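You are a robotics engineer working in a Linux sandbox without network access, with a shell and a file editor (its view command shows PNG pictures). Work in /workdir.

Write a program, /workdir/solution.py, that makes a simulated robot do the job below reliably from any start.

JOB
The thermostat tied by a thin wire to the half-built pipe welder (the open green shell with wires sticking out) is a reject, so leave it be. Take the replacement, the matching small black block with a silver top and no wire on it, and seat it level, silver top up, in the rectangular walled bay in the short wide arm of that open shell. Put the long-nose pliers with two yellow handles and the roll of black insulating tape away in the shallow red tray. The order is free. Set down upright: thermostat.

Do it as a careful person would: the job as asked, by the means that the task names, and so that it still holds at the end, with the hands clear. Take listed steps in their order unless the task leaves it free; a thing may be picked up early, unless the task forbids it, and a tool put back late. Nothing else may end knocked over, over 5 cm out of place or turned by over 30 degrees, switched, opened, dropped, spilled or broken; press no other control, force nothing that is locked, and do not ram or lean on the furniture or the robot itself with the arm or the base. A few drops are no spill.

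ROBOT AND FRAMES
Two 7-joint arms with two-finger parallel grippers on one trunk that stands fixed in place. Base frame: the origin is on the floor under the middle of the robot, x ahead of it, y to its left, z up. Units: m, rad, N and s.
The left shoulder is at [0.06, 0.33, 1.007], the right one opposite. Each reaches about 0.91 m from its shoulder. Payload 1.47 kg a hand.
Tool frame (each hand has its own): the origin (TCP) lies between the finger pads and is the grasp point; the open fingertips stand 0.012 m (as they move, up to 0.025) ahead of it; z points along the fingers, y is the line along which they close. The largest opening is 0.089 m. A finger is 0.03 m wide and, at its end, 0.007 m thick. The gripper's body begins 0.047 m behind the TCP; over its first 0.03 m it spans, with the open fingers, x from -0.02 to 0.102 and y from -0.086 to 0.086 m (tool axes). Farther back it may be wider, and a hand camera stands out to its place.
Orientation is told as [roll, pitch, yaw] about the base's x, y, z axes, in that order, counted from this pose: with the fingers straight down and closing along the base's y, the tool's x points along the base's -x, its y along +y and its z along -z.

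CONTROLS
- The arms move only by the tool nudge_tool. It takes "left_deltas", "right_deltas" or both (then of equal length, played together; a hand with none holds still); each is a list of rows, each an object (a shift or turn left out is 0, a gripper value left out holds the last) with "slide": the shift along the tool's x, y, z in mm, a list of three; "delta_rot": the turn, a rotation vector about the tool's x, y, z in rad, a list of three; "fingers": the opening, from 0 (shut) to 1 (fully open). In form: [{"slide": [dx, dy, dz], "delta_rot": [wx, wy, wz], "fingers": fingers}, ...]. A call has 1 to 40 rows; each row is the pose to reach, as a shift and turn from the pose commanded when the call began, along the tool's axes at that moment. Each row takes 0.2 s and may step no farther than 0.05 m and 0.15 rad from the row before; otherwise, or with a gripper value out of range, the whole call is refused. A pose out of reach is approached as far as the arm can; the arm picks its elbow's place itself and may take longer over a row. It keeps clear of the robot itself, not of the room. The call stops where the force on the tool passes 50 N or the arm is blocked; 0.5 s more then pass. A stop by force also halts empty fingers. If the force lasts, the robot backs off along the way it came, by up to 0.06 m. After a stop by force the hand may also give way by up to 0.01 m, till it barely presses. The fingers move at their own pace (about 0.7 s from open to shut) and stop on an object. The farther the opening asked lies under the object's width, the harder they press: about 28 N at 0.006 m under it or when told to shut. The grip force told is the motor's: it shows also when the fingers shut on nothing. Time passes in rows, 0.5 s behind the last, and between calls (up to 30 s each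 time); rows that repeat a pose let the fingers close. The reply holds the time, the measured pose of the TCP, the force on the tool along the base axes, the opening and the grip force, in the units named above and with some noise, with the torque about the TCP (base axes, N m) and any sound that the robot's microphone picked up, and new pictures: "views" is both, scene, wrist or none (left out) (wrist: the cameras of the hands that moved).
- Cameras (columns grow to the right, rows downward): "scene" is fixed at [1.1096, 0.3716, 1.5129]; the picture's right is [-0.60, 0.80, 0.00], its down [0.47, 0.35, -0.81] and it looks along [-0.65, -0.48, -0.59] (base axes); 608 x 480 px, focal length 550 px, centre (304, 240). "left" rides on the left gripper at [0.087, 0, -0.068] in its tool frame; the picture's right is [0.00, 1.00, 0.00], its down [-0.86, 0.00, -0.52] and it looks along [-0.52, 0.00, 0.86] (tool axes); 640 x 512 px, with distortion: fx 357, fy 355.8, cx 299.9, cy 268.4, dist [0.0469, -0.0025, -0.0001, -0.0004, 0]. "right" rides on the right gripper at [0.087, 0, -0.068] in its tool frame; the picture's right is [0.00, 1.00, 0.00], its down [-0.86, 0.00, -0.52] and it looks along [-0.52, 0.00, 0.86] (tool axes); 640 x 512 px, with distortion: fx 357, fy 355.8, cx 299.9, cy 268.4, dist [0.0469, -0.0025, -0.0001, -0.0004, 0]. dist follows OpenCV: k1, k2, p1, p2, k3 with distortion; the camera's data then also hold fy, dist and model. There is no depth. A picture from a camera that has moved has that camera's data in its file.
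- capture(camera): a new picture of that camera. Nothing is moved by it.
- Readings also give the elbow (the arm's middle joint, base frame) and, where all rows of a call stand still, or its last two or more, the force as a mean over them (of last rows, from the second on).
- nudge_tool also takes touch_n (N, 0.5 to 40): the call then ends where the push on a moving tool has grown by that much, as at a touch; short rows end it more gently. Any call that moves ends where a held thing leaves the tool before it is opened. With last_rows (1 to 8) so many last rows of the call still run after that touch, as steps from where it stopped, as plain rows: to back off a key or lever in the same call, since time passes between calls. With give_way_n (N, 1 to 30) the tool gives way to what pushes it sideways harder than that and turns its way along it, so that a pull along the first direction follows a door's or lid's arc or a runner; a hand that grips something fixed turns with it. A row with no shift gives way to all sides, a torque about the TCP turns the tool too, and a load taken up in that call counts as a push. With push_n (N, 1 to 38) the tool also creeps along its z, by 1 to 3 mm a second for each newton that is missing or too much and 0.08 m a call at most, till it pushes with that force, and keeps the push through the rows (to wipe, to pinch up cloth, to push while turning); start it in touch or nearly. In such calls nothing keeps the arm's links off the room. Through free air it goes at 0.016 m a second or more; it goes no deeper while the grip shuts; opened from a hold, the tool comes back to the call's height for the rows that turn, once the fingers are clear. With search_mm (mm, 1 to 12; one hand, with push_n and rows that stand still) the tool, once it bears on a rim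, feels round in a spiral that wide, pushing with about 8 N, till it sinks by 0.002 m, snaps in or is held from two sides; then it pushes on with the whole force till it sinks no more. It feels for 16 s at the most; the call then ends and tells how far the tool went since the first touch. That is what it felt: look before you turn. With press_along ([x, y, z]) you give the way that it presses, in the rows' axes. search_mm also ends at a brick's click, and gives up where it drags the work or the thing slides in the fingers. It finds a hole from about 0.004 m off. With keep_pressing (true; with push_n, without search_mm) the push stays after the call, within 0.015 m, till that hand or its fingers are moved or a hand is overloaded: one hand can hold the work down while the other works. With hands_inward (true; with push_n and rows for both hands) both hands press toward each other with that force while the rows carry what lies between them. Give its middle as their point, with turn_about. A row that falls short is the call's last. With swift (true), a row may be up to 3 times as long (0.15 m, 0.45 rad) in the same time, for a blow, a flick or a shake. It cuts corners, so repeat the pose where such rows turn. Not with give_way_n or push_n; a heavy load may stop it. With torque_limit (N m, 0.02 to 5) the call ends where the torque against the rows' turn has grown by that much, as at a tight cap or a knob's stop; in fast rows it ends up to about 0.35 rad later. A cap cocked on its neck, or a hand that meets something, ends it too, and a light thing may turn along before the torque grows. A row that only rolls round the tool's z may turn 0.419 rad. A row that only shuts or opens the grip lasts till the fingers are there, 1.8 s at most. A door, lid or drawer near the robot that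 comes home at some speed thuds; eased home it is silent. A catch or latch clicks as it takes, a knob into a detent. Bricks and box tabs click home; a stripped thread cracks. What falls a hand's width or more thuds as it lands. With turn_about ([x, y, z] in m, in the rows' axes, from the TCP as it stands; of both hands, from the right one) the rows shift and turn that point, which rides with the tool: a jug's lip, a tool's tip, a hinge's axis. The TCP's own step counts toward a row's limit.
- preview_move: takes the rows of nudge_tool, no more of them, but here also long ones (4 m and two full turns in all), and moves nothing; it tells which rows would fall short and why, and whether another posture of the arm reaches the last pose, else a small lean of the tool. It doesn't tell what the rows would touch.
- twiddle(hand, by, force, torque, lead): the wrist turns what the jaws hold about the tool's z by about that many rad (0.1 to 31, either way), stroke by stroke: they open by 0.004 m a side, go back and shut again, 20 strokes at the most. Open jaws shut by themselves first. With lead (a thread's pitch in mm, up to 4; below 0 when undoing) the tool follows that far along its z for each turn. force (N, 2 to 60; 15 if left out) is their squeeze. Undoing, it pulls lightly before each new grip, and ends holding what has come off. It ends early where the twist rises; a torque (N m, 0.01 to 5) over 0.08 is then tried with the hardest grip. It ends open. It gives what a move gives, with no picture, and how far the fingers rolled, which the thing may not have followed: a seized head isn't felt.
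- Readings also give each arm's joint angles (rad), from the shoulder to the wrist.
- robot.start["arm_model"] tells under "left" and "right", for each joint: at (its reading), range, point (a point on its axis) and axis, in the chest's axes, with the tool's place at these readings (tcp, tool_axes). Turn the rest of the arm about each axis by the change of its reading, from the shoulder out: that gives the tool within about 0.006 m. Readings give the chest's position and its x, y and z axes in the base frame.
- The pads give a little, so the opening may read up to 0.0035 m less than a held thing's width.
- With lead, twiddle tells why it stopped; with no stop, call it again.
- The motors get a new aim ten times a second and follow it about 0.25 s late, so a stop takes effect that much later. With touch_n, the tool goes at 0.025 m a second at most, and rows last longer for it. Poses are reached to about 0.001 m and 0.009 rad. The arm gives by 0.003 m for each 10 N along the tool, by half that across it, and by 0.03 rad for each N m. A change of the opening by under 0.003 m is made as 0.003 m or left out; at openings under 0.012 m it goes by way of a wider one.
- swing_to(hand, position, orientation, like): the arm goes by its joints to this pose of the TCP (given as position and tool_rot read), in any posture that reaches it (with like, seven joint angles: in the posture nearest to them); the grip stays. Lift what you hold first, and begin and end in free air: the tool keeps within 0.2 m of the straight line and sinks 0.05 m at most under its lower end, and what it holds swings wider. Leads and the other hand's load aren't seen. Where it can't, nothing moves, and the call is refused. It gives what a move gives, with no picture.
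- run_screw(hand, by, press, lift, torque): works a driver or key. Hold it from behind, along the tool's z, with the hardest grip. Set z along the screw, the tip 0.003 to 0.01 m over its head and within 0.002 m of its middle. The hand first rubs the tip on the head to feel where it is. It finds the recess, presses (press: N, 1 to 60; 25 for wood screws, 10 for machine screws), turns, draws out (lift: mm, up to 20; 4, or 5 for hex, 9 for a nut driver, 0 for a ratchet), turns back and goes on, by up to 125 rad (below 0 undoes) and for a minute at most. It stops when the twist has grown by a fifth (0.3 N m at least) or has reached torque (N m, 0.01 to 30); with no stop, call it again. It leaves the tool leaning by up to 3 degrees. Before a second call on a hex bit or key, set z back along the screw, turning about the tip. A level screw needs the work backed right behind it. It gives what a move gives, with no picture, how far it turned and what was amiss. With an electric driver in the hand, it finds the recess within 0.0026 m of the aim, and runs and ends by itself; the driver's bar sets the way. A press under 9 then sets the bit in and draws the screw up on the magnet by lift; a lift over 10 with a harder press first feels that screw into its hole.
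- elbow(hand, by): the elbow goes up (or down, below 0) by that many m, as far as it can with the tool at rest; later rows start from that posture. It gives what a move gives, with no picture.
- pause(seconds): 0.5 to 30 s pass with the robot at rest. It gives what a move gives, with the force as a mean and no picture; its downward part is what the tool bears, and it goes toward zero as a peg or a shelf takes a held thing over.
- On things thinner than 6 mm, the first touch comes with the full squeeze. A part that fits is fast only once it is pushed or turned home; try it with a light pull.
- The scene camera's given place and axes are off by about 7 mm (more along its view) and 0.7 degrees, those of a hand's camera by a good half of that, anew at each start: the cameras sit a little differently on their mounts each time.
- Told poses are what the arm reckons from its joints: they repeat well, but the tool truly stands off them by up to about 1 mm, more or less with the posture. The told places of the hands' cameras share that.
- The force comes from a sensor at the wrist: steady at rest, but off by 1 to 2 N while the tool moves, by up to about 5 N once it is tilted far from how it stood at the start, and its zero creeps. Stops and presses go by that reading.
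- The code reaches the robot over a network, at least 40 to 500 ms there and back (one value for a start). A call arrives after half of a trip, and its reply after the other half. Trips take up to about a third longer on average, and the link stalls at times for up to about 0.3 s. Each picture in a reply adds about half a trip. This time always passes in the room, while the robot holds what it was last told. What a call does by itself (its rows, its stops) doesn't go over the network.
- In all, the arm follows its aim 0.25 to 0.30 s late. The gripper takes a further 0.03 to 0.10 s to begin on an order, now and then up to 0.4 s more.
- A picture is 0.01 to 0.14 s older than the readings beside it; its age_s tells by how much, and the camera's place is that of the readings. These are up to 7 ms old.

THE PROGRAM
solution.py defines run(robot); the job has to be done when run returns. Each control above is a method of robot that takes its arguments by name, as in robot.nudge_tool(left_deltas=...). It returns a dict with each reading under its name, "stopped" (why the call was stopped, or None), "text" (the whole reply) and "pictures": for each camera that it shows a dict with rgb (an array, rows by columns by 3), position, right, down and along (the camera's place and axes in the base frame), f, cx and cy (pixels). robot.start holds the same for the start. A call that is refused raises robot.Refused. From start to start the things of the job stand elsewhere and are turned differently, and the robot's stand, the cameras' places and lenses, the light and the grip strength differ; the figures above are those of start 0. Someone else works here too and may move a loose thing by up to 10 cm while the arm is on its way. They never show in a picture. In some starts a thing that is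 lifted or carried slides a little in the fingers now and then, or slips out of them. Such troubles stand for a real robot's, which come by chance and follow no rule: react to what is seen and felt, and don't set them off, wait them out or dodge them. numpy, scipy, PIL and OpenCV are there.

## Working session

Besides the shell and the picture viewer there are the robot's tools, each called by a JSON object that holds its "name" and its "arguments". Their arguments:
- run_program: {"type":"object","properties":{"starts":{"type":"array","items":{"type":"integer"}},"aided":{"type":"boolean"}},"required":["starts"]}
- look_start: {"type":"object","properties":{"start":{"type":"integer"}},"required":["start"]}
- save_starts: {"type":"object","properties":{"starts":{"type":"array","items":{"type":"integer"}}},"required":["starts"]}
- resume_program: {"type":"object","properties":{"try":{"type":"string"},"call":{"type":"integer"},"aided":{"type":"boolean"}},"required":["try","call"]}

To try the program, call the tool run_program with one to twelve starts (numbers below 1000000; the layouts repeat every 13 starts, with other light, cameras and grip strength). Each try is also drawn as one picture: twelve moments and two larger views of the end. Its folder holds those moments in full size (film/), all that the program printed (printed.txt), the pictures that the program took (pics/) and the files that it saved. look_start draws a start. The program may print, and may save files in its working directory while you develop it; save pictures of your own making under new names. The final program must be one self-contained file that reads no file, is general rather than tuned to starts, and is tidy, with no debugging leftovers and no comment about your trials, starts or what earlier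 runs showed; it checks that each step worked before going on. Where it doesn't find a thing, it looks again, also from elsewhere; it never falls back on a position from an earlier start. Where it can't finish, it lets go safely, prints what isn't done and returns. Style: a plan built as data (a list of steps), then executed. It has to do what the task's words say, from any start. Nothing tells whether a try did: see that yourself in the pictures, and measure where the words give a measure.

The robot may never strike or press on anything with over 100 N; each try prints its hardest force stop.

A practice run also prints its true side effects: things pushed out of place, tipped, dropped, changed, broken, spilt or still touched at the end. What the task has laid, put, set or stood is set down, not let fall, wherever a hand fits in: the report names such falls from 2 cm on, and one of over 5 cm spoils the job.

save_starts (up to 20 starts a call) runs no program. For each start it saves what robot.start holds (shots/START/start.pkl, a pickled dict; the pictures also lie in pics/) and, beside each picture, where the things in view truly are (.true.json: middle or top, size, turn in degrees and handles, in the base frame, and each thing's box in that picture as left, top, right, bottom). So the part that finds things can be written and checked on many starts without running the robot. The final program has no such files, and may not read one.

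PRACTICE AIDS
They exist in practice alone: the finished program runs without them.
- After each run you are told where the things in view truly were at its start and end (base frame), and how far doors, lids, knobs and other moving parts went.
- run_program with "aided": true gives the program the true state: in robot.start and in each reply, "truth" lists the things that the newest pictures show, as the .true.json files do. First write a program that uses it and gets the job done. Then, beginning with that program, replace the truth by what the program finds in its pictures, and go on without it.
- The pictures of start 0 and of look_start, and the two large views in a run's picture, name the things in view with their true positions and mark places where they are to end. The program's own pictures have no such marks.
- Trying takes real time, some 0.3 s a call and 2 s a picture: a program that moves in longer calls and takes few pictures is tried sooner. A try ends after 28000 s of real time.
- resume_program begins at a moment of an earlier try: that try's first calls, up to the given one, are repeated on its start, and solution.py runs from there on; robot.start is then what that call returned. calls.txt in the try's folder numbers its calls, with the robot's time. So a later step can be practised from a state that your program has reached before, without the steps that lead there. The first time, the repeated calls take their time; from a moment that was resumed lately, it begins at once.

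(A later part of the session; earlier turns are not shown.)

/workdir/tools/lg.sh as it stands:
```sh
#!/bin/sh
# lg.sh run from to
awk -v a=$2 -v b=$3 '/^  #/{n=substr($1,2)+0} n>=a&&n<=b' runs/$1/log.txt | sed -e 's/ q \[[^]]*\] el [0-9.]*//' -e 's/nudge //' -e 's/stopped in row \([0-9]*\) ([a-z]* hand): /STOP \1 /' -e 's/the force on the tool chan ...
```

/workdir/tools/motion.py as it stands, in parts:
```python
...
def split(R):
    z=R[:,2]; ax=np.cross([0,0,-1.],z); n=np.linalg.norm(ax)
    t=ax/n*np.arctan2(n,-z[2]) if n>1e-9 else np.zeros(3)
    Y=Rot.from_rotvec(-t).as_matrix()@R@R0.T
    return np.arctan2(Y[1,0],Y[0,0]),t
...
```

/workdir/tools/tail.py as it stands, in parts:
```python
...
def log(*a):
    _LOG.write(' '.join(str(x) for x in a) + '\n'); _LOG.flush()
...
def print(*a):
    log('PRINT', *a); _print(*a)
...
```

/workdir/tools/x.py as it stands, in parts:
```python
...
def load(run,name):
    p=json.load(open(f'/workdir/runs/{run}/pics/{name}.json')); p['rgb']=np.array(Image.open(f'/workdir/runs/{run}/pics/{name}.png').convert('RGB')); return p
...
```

{"name": "run_program", "arguments": {"starts": [24,26,27,28,29,30], "aided": true}}

```text
start 24: the program ran to its end; ended at 264 s after 90 calls; force stops 0; side effects: none; picture: runs/011_start24/film.png
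truly, at the start (base frame, m): spare thermostat middle [0.637, 0.009, 0.815], turned -112.0 degrees; thermostat bay of the half-built welder top [0.632, 0.229, 0.802], turned -73.0 degrees; long-nose pliers middle [0.738, -0.078, 0.805], turned -176.0 degrees; thermostat tray middle [0.819, -0.167, 0.817], turned -90.0 degrees; insulating tape middle [0.912, -0.503, 0.811], turned 15.0 degrees; cord brown core middle [0.661, 0.207, 0.822]; black lamp link middle [0.655, 0.231, 0.813]; half-built pipe welder middle [0.639, 0.222, 0.82], turned -73.0 degrees; short red lamp lead middle [0.665, 0.247, 0.826]; rubber band middle [0.641, 0.295, 0.822]; short lead sleeve middle [0.669, 0.255, 0.829], turned -23.0 degrees; bubble wrap middle [0.638, 0.322, 0.82], its own corners [[0.642, 0.369, 0.817], [0.662, 0.295, 0.827], [0.68, 0.283, 0.826], [0.65, 0.365, 0.809]], 44% lying open; long red lamp lead middle [0.702, 0.216, 0.825]; cord blue core middle [0.709, 0.197, 0.823]; taped sheet of dot stickers middle [0.582, 0.305, 0.754], its own corners [[0.568, 0.34, 0.72], [0.568, 0.27, 0.72], [0.598, 0.27, 0.788], [0.598, 0.34, 0.788]], 46% lying open; splice sleeve middle [0.718, 0.213, 0.827], turned -23.0 degrees
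truly, at the end (base frame, m): spare thermostat middle [0.688, 0.048, 0.815], turned -112.0 degrees; thermostat bay of the half-built welder top [0.632, 0.229, 0.802], turned -73.0 degrees; long-nose pliers middle [0.74, -0.095, 0.831], turned 171.0 degrees; thermostat tray middle [0.819, -0.167, 0.817], turned -90.0 degrees; insulating tape middle [0.913, -0.503, 0.811], turned 15.0 degrees; finished pipe welder middle [0.945, -0.39, 0.823], turned 180.0 degrees; finished welder dial middle [0.965, -0.387, 0.853], turned to 0.0 degrees (shut 0.0, open 240.0); steel test plate middle [0.96, -0.398, 0.801], turned -90.0 degrees; finished welder flex middle [0.757, -0.343, 0.805]; finished welder plug middle [0.974, -0.29, 0.808], turned -11.0 degrees; taped sheet of dot stickers middle [0.587, 0.41, 0.768], its own corners [[0.577, 0.43, 0.748], [0.577, 0.39, 0.748], [0.598, 0.39, 0.788], [0.598, 0.43, 0.788]], 53% lying open; bubble wrap middle [0.638, 0.322, 0.82], its own corners [[0.642, 0.369, 0.817], [0.662, 0.295, 0.827], [0.68, 0.283, 0.826], [0.65, 0.365, 0.809]], 44% lying open; steel stand foot middle [0.672, 0.423, 0.809], turned -63.0 degrees; rubber band middle [0.641, 0.295, 0.822]; welder cover middle [1.057, -0.185, 0.811], turned -84.0 degrees; half-built pipe welder middle [0.639, 0.222, 0.82], turned -73.0 degrees
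truly, parts that move: long-nose pliers moving arm turns from 0 (shut) to -14 (open) degrees: 0 at the start, -14 to 0 on the way, 0 at the end; finished welder dial turns from 0 (shut) to 240 (open) degrees: 0 at the start, 0 to 0 on the way, 0 at the end

start 26: the program ran to its end; ended at 258 s after 96 calls; force stops 0; side effects: none; picture: runs/011_start26/film.png
truly, at the start (base frame, m): spare thermostat middle [0.547, -0.009, 0.815], turned 158.0 degrees; thermostat bay of the half-built welder top [0.532, 0.179, 0.802], turned -73.0 degrees; long-nose pliers middle [0.569, -0.096, 0.805], turned -162.0 degrees; thermostat tray middle [0.74, -0.25, 0.822], turned -75.0 degrees; insulating tape middle [0.558, -0.48, 0.809], turned -174.0 degrees; cord brown core middle [0.561, 0.157, 0.822]; short red lamp lead middle [0.564, 0.197, 0.826]; black lamp link middle [0.555, 0.181, 0.813]; short lead sleeve middle [0.569, 0.205, 0.829], turned -23.0 degrees; half-built pipe welder middle [0.539, 0.172, 0.82], turned -73.0 degrees; long red lamp lead middle [0.602, 0.166, 0.825]; rubber band middle [0.541, 0.245, 0.822]; cord blue core middle [0.609, 0.148, 0.822]; splice sleeve middle [0.618, 0.163, 0.826], turned -23.0 degrees; long-nose pliers moving arm middle [0.549, -0.125, 0.805], turned to 0.0 degrees (shut 0.0, open -14.0); cord grommet middle [0.616, 0.056, 0.808], turned -76.0 degrees
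truly, at the end (base frame, m): spare thermostat middle [0.529, 0.032, 0.815], turned 160.0 degrees; thermostat bay of the half-built welder top [0.532, 0.179, 0.802], turned -73.0 degrees; long-nose pliers middle [0.571, -0.094, 0.807], turned -160.0 degrees; thermostat tray middle [0.74, -0.25, 0.818], turned -74.0 degrees; insulating tape middle [0.559, -0.479, 0.809], turned -174.0 degrees; finished welder flex middle [0.656, -0.392, 0.807]; rubber band middle [0.536, 0.471, 0.814]; bubble wrap middle [0.544, 0.447, 0.813], its own corners [[0.548, 0.401, 0.819], [0.512, 0.469, 0.822], [0.505, 0.464, 0.808], [0.542, 0.401, 0.808]], 39% lying open; wrapped heating plate middle [0.545, 0.454, 0.811], turned 118.0 degrees; finished pipe welder middle [0.846, -0.44, 0.823], turned 180.0 degrees; finished welder dial middle [0.866, -0.437, 0.853], turned to 0.0 degrees (shut 0.0, open 240.0); steel test plate middle [0.86, -0.448, 0.801], turned -90.0 degrees; steel stand foot middle [0.572, 0.373, 0.809], turned -63.0 degrees; bubble wrap middle [0.538, 0.272, 0.82], its own corners [[0.542, 0.319, 0.817], [0.562, 0.245, 0.827], [0.58, 0.233, 0.826], [0.55, 0.315, 0.809]], 44% lying open; smoothing paddle middle [0.616, 0.424, 0.82], turned 44.0 degrees; wide sleeve middle [0.593, 0.344, 0.801], turned -33.0 degrees
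truly, parts that move: long-nose pliers moving arm turns from 0 (shut) to -14 (open) degrees: 0 at the start, -14 to 0 on the way, 0 at the end; finished welder dial turns from 0 (shut) to 240 (open) degrees: 0 at the start, 0 to 0 on the way, 0 at the end

start 27: the program ran to its end; ended at 309 s after 105 calls; force stops 0; side effects: none; picture: runs/011_start27/film.png
truly, at the start (base frame, m): spare thermostat middle [0.586, -0.013, 0.815], turned 55.0 degrees; thermostat bay of the half-built welder top [0.582, 0.229, 0.802], turned -73.0 degrees; long-nose pliers middle [0.642, -0.078, 0.805], turned -178.0 degrees; thermostat tray middle [0.8, -0.188, 0.818], turned -1.0 degrees; insulating tape middle [0.721, -0.316, 0.813], turned 125.0 degrees; long-nose pliers moving arm middle [0.615, -0.1, 0.805], turned to 0.0 degrees (shut 0.0, open -14.0); cord brown core middle [0.611, 0.207, 0.822]; short red lamp lead middle [0.615, 0.247, 0.826]; half-built pipe welder middle [0.589, 0.222, 0.82], turned -73.0 degrees; short lead sleeve middle [0.619, 0.255, 0.829], turned -23.0 degrees; rubber band middle [0.591, 0.295, 0.822]; long red lamp lead middle [0.652, 0.216, 0.825]; cord blue core middle [0.659, 0.197, 0.823]; bubble wrap middle [0.588, 0.322, 0.82], its own corners [[0.592, 0.369, 0.817], [0.612, 0.295, 0.827], [0.63, 0.283, 0.826], [0.6, 0.365, 0.809]], 44% lying open; splice sleeve middle [0.668, 0.213, 0.827], turned -23.0 degrees; finished welder flex middle [0.703, -0.347, 0.806]
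truly, at the end (base frame, m): spare thermostat middle [0.587, -0.014, 0.815], turned 56.0 degrees; thermostat bay of the half-built welder top [0.582, 0.229, 0.802], turned -73.0 degrees; long-nose pliers middle [0.644, -0.078, 0.805], turned -177.0 degrees; thermostat tray middle [0.8, -0.188, 0.818], turned -1.0 degrees; insulating tape middle [0.721, -0.318, 0.813], turned 119.0 degrees; finished welder flex middle [0.703, -0.346, 0.806]; finished pipe welder middle [0.896, -0.39, 0.823], turned 180.0 degrees; steel test plate middle [0.91, -0.398, 0.801], turned -90.0 degrees; long-nose pliers moving arm middle [0.618, -0.1, 0.805], turned to 0.0 degrees (shut 0.0, open -14.0); half-built welder flex middle [0.791, -0.021, 0.804]; bubble wrap middle [0.588, 0.322, 0.82], its own corners [[0.592, 0.369, 0.817], [0.612, 0.295, 0.827], [0.63, 0.283, 0.826], [0.6, 0.365, 0.809]], 44% lying open; wide sleeve middle [0.756, 0.016, 0.801], turned -60.0 degrees; steel stand foot middle [0.622, 0.423, 0.809], turned -63.0 degrees; rubber band middle [0.591, 0.295, 0.822]; wide sleeve middle [0.808, 0.016, 0.801], turned 9.0 degrees; wide sleeve middle [0.774, 0.027, 0.801], turned -40.0 degrees
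truly, parts that move: long-nose pliers moving arm turns from 0 (shut) to -14 (open) degrees: 0 at the start, -14 to 0 on the way, 0 at the end; meter mode key slides from 0 (shut) to 2 (open) mm: -0 at the start, -0 to -0 on the way, -0 at the end

start 28: the program ran to its end; ended at 313 s after 102 calls; force stops 0; side effects: none; picture: runs/011_start28/film.png
truly, at the start (base frame, m): spare thermostat middle [0.532, 0.051, 0.815], turned -93.0 degrees; thermostat bay of the half-built welder top [0.532, 0.229, 0.802], turned -73.0 degrees; long-nose pliers middle [0.621, -0.081, 0.805], turned 179.0 degrees; thermostat tray middle [0.725, -0.209, 0.816], turned -19.0 degrees; insulating tape middle [0.569, -0.4, 0.809], turned -118.0 degrees; cord brown core middle [0.561, 0.207, 0.822]; black lamp link middle [0.555, 0.231, 0.813]; short red lamp lead middle [0.565, 0.247, 0.826]; short lead sleeve middle [0.569, 0.255, 0.829], turned -23.0 degrees; half-built pipe welder middle [0.539, 0.222, 0.82], turned -73.0 degrees; cord blue core middle [0.609, 0.197, 0.823]; long red lamp lead middle [0.602, 0.216, 0.825]; cord grommet middle [0.616, 0.106, 0.808], turned -76.0 degrees; splice sleeve middle [0.618, 0.213, 0.827], turned -23.0 degrees; rubber band middle [0.541, 0.295, 0.822]; long-nose pliers moving arm middle [0.593, -0.102, 0.805], turned to 0.0 degrees (shut 0.0, open -14.0)
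truly, at the end (base frame, m): spare thermostat middle [0.567, -0.026, 0.815], turned -88.0 degrees; thermostat bay of the half-built welder top [0.532, 0.229, 0.802], turned -73.0 degrees; long-nose pliers middle [0.624, -0.082, 0.805], turned 179.0 degrees; thermostat tray middle [0.726, -0.209, 0.817], turned -19.0 degrees; insulating tape middle [0.571, -0.4, 0.809], turned -114.0 degrees; finished welder flex middle [0.662, -0.345, 0.806]; finished pipe welder middle [0.846, -0.39, 0.823], turned 180.0 degrees; finished welder dial middle [0.866, -0.387, 0.853], turned to 0.0 degrees (shut 0.0, open 240.0); steel test plate middle [0.86, -0.398, 0.801], turned -90.0 degrees; rubber band middle [0.536, 0.521, 0.814]; bubble wrap middle [0.544, 0.497, 0.813], its own corners [[0.548, 0.451, 0.819], [0.512, 0.519, 0.822], [0.505, 0.514, 0.808], [0.542, 0.451, 0.808]], 39% lying open; wrapped heating plate middle [0.545, 0.504, 0.811], turned 118.0 degrees; long-nose pliers moving arm middle [0.596, -0.103, 0.805], turned to 0.0 degrees (shut 0.0, open -14.0); bubble wrap middle [0.538, 0.322, 0.82], its own corners [[0.542, 0.369, 0.817], [0.562, 0.295, 0.827], [0.58, 0.283, 0.826], [0.55, 0.365, 0.809]], 44% lying open; steel stand foot middle [0.572, 0.423, 0.809], turned -63.0 degrees; flat heat sink middle [0.6, 0.535, 0.808], turned 45.0 degrees
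truly, parts that move: long-nose pliers moving arm turns from 0 (shut) to -14 (open) degrees: 0 at the start, -14 to 0 on the way, 0 at the end; finished welder dial turns from 0 (shut) to 240 (open) degrees: 0 at the start, 0 to 0 on the way, 0 at the end

start 29: the program ran to its end; ended at 281 s after 105 calls; force stops 0; side effects: none; picture: runs/011_start29/film.png
truly, at the start (base frame, m): spare thermostat middle [0.609, -0.002, 0.815], turned 71.0 degrees; thermostat bay of the half-built welder top [0.582, 0.229, 0.802], turned -73.0 degrees; long-nose pliers middle [0.642, -0.078, 0.805], turned -178.0 degrees; thermostat tray middle [0.768, -0.172, 0.817], turned -91.0 degrees; insulating tape middle [0.629, -0.291, 0.809], turned 126.0 degrees; long-nose pliers moving arm middle [0.615, -0.1, 0.805], turned to 0.0 degrees (shut 0.0, open -14.0); cord brown core middle [0.611, 0.207, 0.822]; short red lamp lead middle [0.615, 0.247, 0.826]; short lead sleeve middle [0.619, 0.255, 0.829], turned -23.0 degrees; half-built pipe welder middle [0.589, 0.222, 0.82], turned -73.0 degrees; finished welder flex middle [0.705, -0.346, 0.805]; long red lamp lead middle [0.652, 0.216, 0.825]; rubber band middle [0.591, 0.295, 0.822]; cord blue core middle [0.659, 0.197, 0.823]; cord grommet middle [0.666, 0.106, 0.808], turned -76.0 degrees; splice sleeve middle [0.668, 0.213, 0.827], turned -23.0 degrees
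truly, at the end (base frame, m): spare thermostat middle [0.61, -0.002, 0.815], turned 72.0 degrees; thermostat bay of the half-built welder top [0.582, 0.229, 0.802], turned -73.0 degrees; long-nose pliers middle [0.644, -0.078, 0.805], turned -177.0 degrees; thermostat tray middle [0.768, -0.172, 0.815], turned -92.0 degrees; insulating tape middle [0.629, -0.29, 0.809], turned 127.0 degrees; finished welder flex middle [0.706, -0.345, 0.805]; long-nose pliers moving arm middle [0.618, -0.1, 0.805], turned to 0.0 degrees (shut 0.0, open -14.0); finished welder plug middle [0.916, -0.305, 0.808], turned 163.0 degrees; finished welder dial middle [0.916, -0.387, 0.853], turned to 0.0 degrees (shut 0.0, open 240.0); finished pipe welder middle [0.896, -0.39, 0.823], turned 180.0 degrees; steel test plate middle [0.91, -0.398, 0.801], turned -90.0 degrees; half-built welder flex middle [0.791, -0.021, 0.804]; rubber band middle [0.586, 0.521, 0.814]; bubble wrap middle [0.594, 0.496, 0.813], its own corners [[0.598, 0.451, 0.819], [0.562, 0.519, 0.822], [0.555, 0.514, 0.808], [0.592, 0.451, 0.808]], 39% lying open; wrapped heating plate middle [0.595, 0.504, 0.811], turned 118.0 degrees; bubble wrap middle [0.588, 0.322, 0.82], its own corners [[0.592, 0.369, 0.817], [0.612, 0.295, 0.827], [0.63, 0.283, 0.826], [0.6, 0.365, 0.809]], 44% lying open
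truly, parts that move: long-nose pliers moving arm turns from 0 (shut) to -14 (open) degrees: 0 at the start, -14 to 0 on the way, 0 at the end; finished welder dial turns from 0 (shut) to 240 (open) degrees: 0 at the start, 0 to 0 on the way, 0 at the end

start 30: the program ran to its end; ended at 269 s after 101 calls; force stops 0; side effects: long-nose pliers was let fall 2 cm into its place; picture: runs/011_start30/film.png
truly, at the start (base frame, m): spare thermostat middle [0.66, 0.03, 0.815], turned 73.0 degrees; thermostat bay of the half-built welder top [0.632, 0.279, 0.802], turned -73.0 degrees; long-nose pliers middle [0.692, -0.028, 0.805], turned -178.0 degrees; thermostat tray middle [0.818, -0.122, 0.817], turned -91.0 degrees; insulating tape middle [0.676, -0.203, 0.809], turned -59.0 degrees; cord brown core middle [0.661, 0.257, 0.822]; black lamp link middle [0.655, 0.281, 0.813]; short red lamp lead middle [0.664, 0.298, 0.826]; half-built pipe welder middle [0.639, 0.272, 0.82], turned -73.0 degrees; short lead sleeve middle [0.669, 0.305, 0.829], turned -23.0 degrees; rubber band middle [0.641, 0.345, 0.822]; long red lamp lead middle [0.702, 0.266, 0.825]; bubble wrap middle [0.638, 0.372, 0.82], its own corners [[0.642, 0.419, 0.817], [0.662, 0.345, 0.827], [0.68, 0.333, 0.826], [0.65, 0.415, 0.809]], 44% lying open; cord blue core middle [0.709, 0.247, 0.823]; splice sleeve middle [0.718, 0.263, 0.827], turned -23.0 degrees; thermostat capillary middle [0.703, 0.313, 0.823]
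truly, at the end (base frame, m): spare thermostat middle [0.642, 0.074, 0.815], turned 70.0 degrees; thermostat bay of the half-built welder top [0.632, 0.279, 0.802], turned -73.0 degrees; long-nose pliers middle [0.7, -0.068, 0.825], turned -175.0 degrees; thermostat tray middle [0.819, -0.123, 0.815], turned -92.0 degrees; insulating tape middle [0.677, -0.202, 0.809], turned -59.0 degrees; long-nose pliers moving arm middle [0.676, -0.091, 0.818], turned to 0.0 degrees (shut 0.0, open -14.0); finished welder flex middle [0.756, -0.296, 0.805]; half-built welder flex middle [0.841, 0.03, 0.804]; finished welder plug middle [0.967, -0.255, 0.808], turned 164.0 degrees; wide sleeve middle [0.806, 0.066, 0.801], turned -60.0 degrees; finished welder dial middle [0.966, -0.337, 0.853], turned to 0.0 degrees (shut 0.0, open 240.0); finished pipe welder middle [0.946, -0.34, 0.823], turned 180.0 degrees; wide sleeve middle [0.824, 0.077, 0.801], turned -40.0 degrees; steel test plate middle [0.96, -0.348, 0.801], turned -90.0 degrees; wide sleeve middle [0.858, 0.067, 0.801], turned 9.0 degrees; wide sleeve middle [0.834, 0.089, 0.801], turned 4.0 degrees
truly, parts that move: long-nose pliers moving arm turns from 0 (shut) to -14 (open) degrees: 0 at the start, -14 to 0 on the way, 0 at the end; finished welder dial turns from 0 (shut) to 240 (open) degrees: 0 at the start, 0 to 0 on the way, 0 at the end
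```

```bash
cd /workdir && cat > tools/e2.py <<'E'
import sys,glob,re,numpy as np
for d in sorted(glob.glob(f'/workdir/runs/{sys.argv[1]}*')):
    print('==',d[-11:]); ref=None; fits={}
    for l in open(d+'/log.txt'):
        if l.startswith('RES trouble') or 'left the tool' in l: print(l[:170].strip()); continue
        if not l.startswith('RES'): continue
        a,b=[np.array(x.split(),float) for x in re.findall(r'\[(.*?)\]',l)]
        if ' up ' in l: ref=a
        tilt=int(re.search(r'tilt (\d+)',l).group(1))
        if np.abs(a-ref).max()>1.6 or tilt>2 or np.abs(b[:3]).max()>2.5: print(l.strip()[4:])
        else: fits.setdefault(l.split()[1],[]).append(b)
    for k,v in fits.items(): print('  steady',k,len(v),np.mean(v,0).round(1),np.std(v,0).round(1))
E
python tools/e2.py 011
```

```text
== 011_start24
RES trouble the thermostat is no longer where it was
thermostat out w 0.0229 true in tool [ 1.4 -0.2 16.7] tilt 0 fit 0.75 [ 1.3  0.2 -2.5  5.5  5.1 -5.8]
thermostat back w 0.0229 true in tool [ 1.5 -0.  16.3] tilt 0 fit 0.74 [  0.8   0.1  -2.9   4.    7.  -10.3]
thermostat back w 0.0229 true in tool [-1.1  0.7 16. ] tilt 1 fit 0.70 [-1.1  0.  -1.9  0.7 -7.4  0.2]
thermostat out w 0.0229 true in tool [ 1.5 -0.1 15.7] tilt 0 fit 0.80 [ 0.3  0.1 -3.   2.7 -0.9 -1. ]
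thermostat back w 0.0229 true in tool [ 2.   0.1 16.2] tilt 0 fit 0.77 [ 0.   0.1 -3.1  4.2  5.9 -2.7]
#52 173.6 nudge r n=7 [0.7, -0.0881, 0.8551] w 0.0 10.9 F [-0.4, 0.4, 0.6] q [0.7, 0.8, -0.5, 1.3, 0.4, 1.0, 0.1] el 1.171  PIC stopped in row 5 (right hand): the held
RES trouble the right arm stopped in row 5 (right hand): the held thing left the tool; the commanded pose is now the measured one
#64 200.1 nudge r n=7 [0.7005, -0.0878, 0.8643] w 0.0 5.6 F [-0.3, 0.0, 0.6] q [0.7, 0.8, -0.5, 1.3, 0.3, 1.0, 0.2] el 1.1739  PIC stopped in row 7 (right hand): the he
RES trouble the right arm stopped in row 7 (right hand): the held thing left the tool; the commanded pose is now the measured one
tape up w 0.0619 true in tool [-14.2   0.3  19.3] tilt 178 fit 1.00 [-0.4  0.2  0.5 -0.   0.1 -0. ]
tape out w 0.0619 true in tool [-14.6  -0.3  19.2] tilt 178 fit 1.00 [-0.4  0.1  0.7 -0.   0.3 -0. ]
tape back w 0.0619 true in tool [-13.9  -0.2  18.8] tilt 178 fit 1.00 [-0.4  0.1  0.2  0.   0.3 -0. ]
tape up w 0.0619 true in tool [-14.6   0.2  19.1] tilt 178 fit 1.00 [ 0.1  0.1 -0.2  0.   0.  -0. ]
tape out w 0.0619 true in tool [-14.3  -0.1  18.9] tilt 178 fit 1.00 [ 0.   0.3  0.2 -0.1  0.6 -0. ]
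tape back w 0.0619 true in tool [-14.9  -0.2  19.2] tilt 178 fit 1.00 [ 0.   0.1  0.4 -0.   0.3 -0. ]
  steady thermostat 4 [-1.2 -0.1 -0.7  0.3  4.5 -0.7] [1.3 0.  0.3 0.8 4.3 2.4]
  steady pliers 2 [ 0.   0.1 -0.7 -0.  15.6 -5.2] [0.  0.  0.  0.  0.8 0.8]
== 011_start26
RES trouble the thermostat is no longer where it was
pliers up w 0.0323 true in tool [29.2 -3.5 18.8] tilt 3 fit 0.69 [  0.4   0.3  -1.    0.4  -7.8 -30.7]
pliers out w 0.0323 true in tool [29.7 -4.1 18.6] tilt 3 fit 0.68 [  0.6   0.4  -0.8   0.4  -9.  -28.8]
pliers back w 0.0323 true in tool [29.7 -3.2 19. ] tilt 3 fit 0.71 [  0.4   0.3  -0.9   0.4  -8.2 -27.9]
  steady thermostat 9 [-0.6  0.2  0.3  1.1 10.4  2.1] [0.5 0.  0.5 1.3 3.4 3.5]
  steady pliers 3 [  0.3   0.2  -0.2   0.2   8.4 -20.8] [0.  0.  0.1 0.  1.8 0.8]
  steady tape 6 [-0.3 -0.   0.1 -0.5 19.5  0. ] [0.2 0.1 0.1 1.1 4.4 0. ]
== 011_start27
thermostat back w 0.0228 true in tool [ 0.9 -0.2 15.1] tilt 1 fit 0.96 [ 0.4 -0.1 -1.4  2.4  4.9  4.3]
tape up w 0.0612 true in tool [ 1.6 -0.  10.8] tilt 6 fit 0.83 [-0.6  0.1  0.3 -0.4 24.9  0. ]
tape out w 0.0612 true in tool [ 1.7  0.8 11.3] tilt 6 fit 0.85 [-0.   0.4  0.7 -0.9 23.6  0. ]
tape back w 0.0612 true in tool [ 1.7  0.7 10.7] tilt 7 fit 0.81 [-0.1  0.2  0.6 -0.2 25.5  0. ]
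tape up w 0.06 true in tool [ 2.6  0.1 12.8] tilt 6 fit 0.94 [ 0.2  0.4  0.7 -1.2 18.3  0. ]
tape out w 0.06 true in tool [ 0.4  0.5 18.2] tilt 6 fit 0.94 [  0.3   0.1  -2.3  -0.1 -33.3  -0. ]
tape back w 0.06 true in tool [ 0.4  0.1 18.2] tilt 5 fit 1.00 [  0.4   0.   -2.4  -0.1 -29.9  -0. ]
  steady thermostat 11 [ 0.1 -0.1  0.   0.5  9.5  0.1] [0.3 0.1 0.4 0.5 4.5 1.8]
  steady pliers 6 [-0.6  0.2 -1.   0.1  4.9  3.4] [ 0.1  0.1  0.7  0.2 18.6  2.3]
== 011_start28
RES trouble the fingers did not close on the thermostat
thermostat up w 0.0227 true in tool [ 0.2 -0.3 15.6] tilt 1 fit 0.86 [-2.   0.1 -3.  -1.2 -8.6 -1.2]
thermostat out w 0.0227 true in tool [ 0.4  0.6 18.4] tilt 1 fit 0.85 [-1.1 -0.1 -5.9 -2.  -3.7  5. ]
thermostat back w 0.0227 true in tool [ 0.2  0.2 19.4] tilt 1 fit 0.86 [-1.4  0.1 -6.1  1.4 -4.6  1.7]
pliers back w 0.0325 true in tool [29.6 -5.7 19.2] tilt 4 fit 0.76 [  0.7  -0.1  -1.6  -0.1 -20.    6.6]
  steady thermostat 6 [ 0.1  0.1 -0.7  1.1  7.8  1.3] [0.2 0.  0.2 0.5 2.  0.9]
  steady pliers 5 [-0.5  0.1 -1.3  0.  32.  -4. ] [ 0.3  0.1  0.5  0.2 22.3  6.7]
  steady tape 6 [ 0.   0.2  0.2 -1.  13.7  0. ] [ 0.3  0.1  0.2  0.6 12.4  0. ]
== 011_start29
  steady thermostat 12 [ 0.1  0.  -0.4  0.2  4.7  1.2] [0.5 0.2 0.2 1.  5.9 3.7]
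  steady pliers 6 [-0.3  0.1 -0.9 -0.1 11.3  6.4] [ 0.3  0.1  0.3  0.3 13.   2.1]
  steady tape 6 [ 0.  -0.3  0.4 -0.4 18.8  0. ] [0.2 0.1 0.1 0.6 5.7 0. ]
== 011_start30
thermostat out w 0.0229 true in tool [ 0.8 -0.5 16.5] tilt 0 fit 0.77 [ 0.6  0.2 -4.   4.7 -5.3 -0.8]
thermostat back w 0.0229 true in tool [ 0.6  0.2 17.1] tilt 0 fit 0.79 [ 0.1  0.1 -4.3  1.3  6.5  3.7]
#36 119.8 nudge l n=7 [0.6553, 0.0502, 0.8688] w 0.0 23.0 F [-0.5, -0.2, 0.1] q [0.2, 0.8, 0.4, 1.2, -0.3, 1.2, -1.3] el 1.1802  PIC stopped in row 5 (left hand): the h
RES trouble the left arm stopped in row 5 (left hand): the held thing left the tool; the commanded pose is now the measured one
thermostat out w 0.0229 true in tool [ 0.4  0.3 16.3] tilt 0 fit 0.76 [ 0.7  0.2 -3.7  6.4 -4.4  0.7]
thermostat back w 0.0229 true in tool [ 0.5  0.1 20.5] tilt 0 fit 0.85 [ 0.5  0.1 -7.7  1.7 19.4 -2.1]
#75 211.5 nudge r n=7 [0.6345, -0.1129, 0.8637] w 0.0 20.2 F [-0.1, 0.2, -0.2] q [0.5, 0.6, -0.2, 1.5, 0.1, 1.0, 0.3] el 1.2221  PIC stopped in row 5 (right hand): the
RES trouble the right arm stopped in row 5 (right hand): the held thing left the tool; the commanded pose is now the measured one
  steady thermostat 7 [-0.1  0.1 -0.5  1.6  1.9 -0.3] [0.7 0.1 0.5 0.6 4.  1.8]
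  steady pliers 4 [-0.5  0.2 -0.3 -0.2 13.6 -1.4] [0.3 0.1 0.1 0.2 6.2 2.5]
  steady tape 6 [ 0.4 -0.  -0.2  1.4 15.8 -0. ] [ 0.3  0.1  0.6  0.7 10.6  0. ]
```

```bash
cd /workdir && tools/lg.sh 011_start24 45 66 190 | grep -v "spot\|touch  $" ; echo; tools/lg.sh 011_start30 34 41 190| grep -v spot; tools/lg.sh 011_start30 70 80 190 | grep -v spot; python - <<'E'
import pickle
for run,n in (('011_start24',52),('011_start30',36),('011_start30',75)):
    r=dict(pickle.load(open(f'/workdir/runs/{run}/rec.pkl','rb')))[n]
    print([{k:t[k] for k in ('name','centre','yaw','tilt','foot_top_z') if k in t} for t in r['truth'] if t['name'] in('long-nose pliers','spare thermostat')])
E
```

```text
  #45 157.1 r n=13 [0.6681, -0.106, 0.9659] w 0.0356 0.1 F [-0.5, 0.2, -0.1]  PIC 
LOCATED pliers [764.5 -84.2 800.1   0.1   3.8] TRUE [0.738, -0.078, 0.805] yaw -176.0 tilt 0 [0.765, -0.085, 0.8]
  #46 163.9 r n=5 [0.6974, -0.089, 0.8816] w 0.0608 0.1 F [0.1, 0.1, 0.1]  PIC 
    refit pliers support 0.94 moved [ 0.3 -0.7 -0.  -0.3 -0.1 -8.6] TRUE [0.738, -0.078, 0.805] yaw -176.0 tilt 0 [0.765, -0.085, 0.8]
  #47 165.2 r n=2 [0.7002, -0.0892, 0.8568] w 0.0608 0.0 F [-0.2, 0.2, 0.2]   
  #49 169.1 r n=6 [0.7005, -0.0887, 0.8227] w 0.0608 0.5 F [0.0, 0.4, 0.7] touch  STOP 5 touch
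  #50 170.1 r n=1 [0.7004, -0.0889, 0.8248] w 0.0608 0.1 F [-0.3, 0.1, 0.1]   
  #51 172.2 r n=1 [0.7009, -0.0884, 0.8265] w 0.032 27.6 F [-1.3, -0.4, 3.2]    heard: thud
  #52 173.6 r n=7 [0.7, -0.0881, 0.8551] w 0.0 10.9 F [-0.4, 0.4, 0.6]  PIC STOP 5 the held thing left the tool; the commanded pose is now the measured one
  #53 175.1 r n=1 [0.7001, -0.0881, 0.8553] w 0.0512 0.0 F [-0.1, 0.4, 0.3]   
  #54 176.2 r n=2 [0.7001, -0.0883, 0.8854] w 0.0512 0.0 F [-0.1, 0.5, -0.1]   
RES trouble the right arm STOP 5 the held thing left the tool; the commanded pose is now the measured one
  #55 177.8 r n=4 [0.6671, -0.1075, 0.9649] w 0.0359 0.1 F [0.0, -0.1, -0.1]  PIC 
LOCATED pliers [764.8 -84.8 800.    0.    2.3] TRUE [0.739, -0.078, 0.805] yaw -178.0 tilt 0 [0.765, -0.085, 0.8]
  #56 184.5 r n=5 [0.6972, -0.0876, 0.8809] w 0.0611 0.0 F [-0.2, 0.1, 0.1]  PIC 
    refit pliers support 0.88 moved [ 0.4 -0.4 -0.1 -0.3 -0.7 -4.2] TRUE [0.739, -0.078, 0.805] yaw -178.0 tilt 0 [0.765, -0.085, 0.8]
  #57 185.7 r n=2 [0.7009, -0.087, 0.8565] w 0.0611 0.0 F [0.1, 0.1, 0.5]   
  #59 189.8 r n=6 [0.7009, -0.0871, 0.8228] w 0.0611 0.1 F [-0.4, 0.1, 1.1] touch  STOP 6 touch
  #60 190.8 r n=1 [0.7001, -0.0871, 0.825] w 0.0611 0.1 F [0.0, -0.1, 0.2]   
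  #61 192.7 r n=1 [0.7002, -0.0867, 0.8266] w 0.032 27.9 F [0.3, 1.4, 3.5]    heard: thud
  #62 194.6 r n=6 [0.7008, -0.0881, 0.8645] w 0.032 28.0 F [-0.2, 0.2, -1.0]  PIC 
RES pliers up w 0.032 true in tool [37.5 -4.8 26.2] tilt 0 fit 0.68 [-0.   0.1 -0.7 -0.  16.3 -6. ]
  #63 197.5 r n=7 [0.6704, -0.1873, 0.8644] w 0.032 27.4 F [-0.2, 0.3, -1.1]  PIC 
RES pliers out w 0.032 true in tool [37.9 -4.9 26.2] tilt 0 fit 0.64 [ 0.1  0.1 -0.7 -0.1 14.8 -4.5]
  #64 200.1 r n=7 [0.7005, -0.0878, 0.8643] w 0.0 5.6 F [-0.3, 0.0, 0.6]  PIC STOP 7 the held thing left the tool; the commanded pose is now the measured one
  #65 201.6 r n=1 [0.7002, -0.0876, 0.8645] w 0.0507 0.0 F [-0.1, 0.1, 0.1]   
  #66 202.8 r n=2 [0.7004, -0.0885, 0.8853] w 0.0507 0.0 F [0.0, 0.3, 0.3]   
RES trouble the right arm STOP 7 the held thing left the tool; the commanded pose is now the measured one

  #34 114.9 l n=6 [0.6618, 0.0301, 0.8687] w 0.0229 27.8 F [-0.1, -0.3, -0.7]  PIC 
RES thermostat up w 0.0229 true in tool [ 1.2  0.4 13.7] tilt 0 fit 0.76 [ 0.5  0.1 -0.4  1.5  8.1  1.8]
  #35 117.7 l n=7 [0.6312, 0.1308, 0.8679] w 0.0229 27.9 F [-0.4, 0.0, -0.8]  PIC 
RES thermostat out w 0.0229 true in tool [ 0.8 -0.1 12.9] tilt 0 fit 0.76 [ 0.9  0.1 -0.1  2.   1.   1.6]
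  #36 119.8 l n=7 [0.6553, 0.0502, 0.8688] w 0.0 23.0 F [-0.5, -0.2, 0.1]  PIC STOP 5 the held thing left the tool; the commanded pose is now the measured one
  #37 121.0 l n=1 [0.6555, 0.0497, 0.8683] w 0.0269 0.0 F [-0.3, 0.1, -0.3]   
  #38 122.0 l n=2 [0.6552, 0.0498, 0.8849] w 0.0269 0.1 F [-0.1, 0.2, -0.1]   
RES trouble the left arm STOP 5 the held thing left the tool; the commanded pose is now the measured one
  #39 125.3 l n=13 [0.5997, 0.0766, 0.9058] w 0.0359 0.1 F [0.3, 0.0, -0.7]  PIC 
  #40 126.8 l n=2 [0.5864, 0.0993, 0.9058] w 0.0359 0.0 F [0.0, -0.1, -0.7]  PIC 
LOCATED thermostat [641.8  74.5 800.3   0.   70.1] TRUE [0.642, 0.075, 0.815] yaw 70.0 tilt 0 [0.8, 0.83]
  #41 134.6 l n=14 [0.6418, 0.0741, 0.883] w 0.0359 0.1 F [-0.3, -0.1, -0.2]  PIC 
    refit thermostat support 0.78 moved [-0.7 -0.4  0.4  0.2  0.2  2.7] TRUE [0.642, 0.075, 0.815] yaw 70.0 tilt 0 [0.8, 0.83]
  #70 202.9 r n=7 [0.6577, -0.0361, 0.824] w 0.0609 0.0 F [0.3, 0.1, -0.3] touch  
  #71 204.4 r n=6 [0.658, -0.0363, 0.821] w 0.0609 0.5 F [-0.1, 0.3, 0.9] touch  STOP 5 touch
  #72 205.3 r n=1 [0.658, -0.0362, 0.8233] w 0.0609 0.1 F [-0.3, 0.0, 0.0]   
  #73 207.1 r n=1 [0.6579, -0.0361, 0.825] w 0.0323 28.0 F [-1.4, -0.2, 3.5]    heard: thud
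  #74 209.2 r n=7 [0.6577, -0.0362, 0.8638] w 0.0323 27.3 F [-0.3, 0.1, -1.8]  PIC 
RES pliers up w 0.0323 true in tool [36.4 -4.4 20.9] tilt 0 fit 0.64 [-1.   0.3 -0.5  0.   3.7 -5. ]
  #75 211.5 r n=7 [0.6345, -0.1129, 0.8637] w 0.0 20.2 F [-0.1, 0.2, -0.2]  PIC STOP 5 the held thing left the tool; the commanded pose is now the measured one
  #76 212.8 r n=1 [0.6346, -0.1132, 0.8635] w 0.0512 0.1 F [-0.4, 0.0, -0.3]   
  #77 213.9 r n=2 [0.6346, -0.1134, 0.8852] w 0.0512 0.0 F [-0.4, 0.0, -0.4]   
RES trouble the right arm STOP 5 the held thing left the tool; the commanded pose is now the measured one
  #78 215.5 r n=4 [0.6167, -0.2139, 0.9457] w 0.0359 0.0 F [-0.2, 0.0, 0.2]  PIC 
LOCATED tape [ 676.  -202.4  799.6    0.4    0. ] TRUE [0.676, -0.203, 0.809] yaw -59.0 tilt 0 [0.8, 0.819]
  #79 221.4 r n=5 [0.6754, -0.202, 0.8776] w 0.0777 0.1 F [-0.1, 0.1, -0.2]  PIC 
    refit tape support 1.00 moved [-0.9 -0.2 -0.2 16.3 -4.8 -0. ] TRUE [0.676, -0.203, 0.809] yaw -59.0 tilt 0 [0.8, 0.819]
  #80 222.6 r n=2 [0.6753, -0.2027, 0.8528] w 0.0777 0.0 F [-0.3, 0.5, 0.2]   
[{'name': 'spare thermostat', 'centre': [0.688, 0.048, 0.815], 'yaw': -112.0, 'tilt': 0, 'foot_top_z': [0.8, 0.83]}, {'name': 'long-nose pliers', 'centre': [0.739, -0.078, 0.805], 'yaw': -178.0, 'tilt': 0, 'foot_top_z': [0.799, 0.811]}]
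[{'name': 'spare thermostat', 'centre': [0.642, 0.075, 0.815], 'yaw': 70.0, 'tilt': 0, 'foot_top_z': [0.8, 0.83]}, {'name': 'long-nose pliers', 'centre': [0.692, -0.028, 0.805], 'yaw': -178.0, 'tilt': 0, 'foot_top_z': [0.799, 0.811]}]
[{'name': 'spare thermostat', 'centre': [0.642, 0.074, 0.815], 'yaw': 70.0, 'tilt': 0, 'foot_top_z': [0.8, 0.83]}, {'name': 'long-nose pliers', 'centre': [0.7, -0.068, 0.825], 'yaw': -175.0, 'tilt': 15, 'foot_top_z': [0.798, 0.851]}]
```

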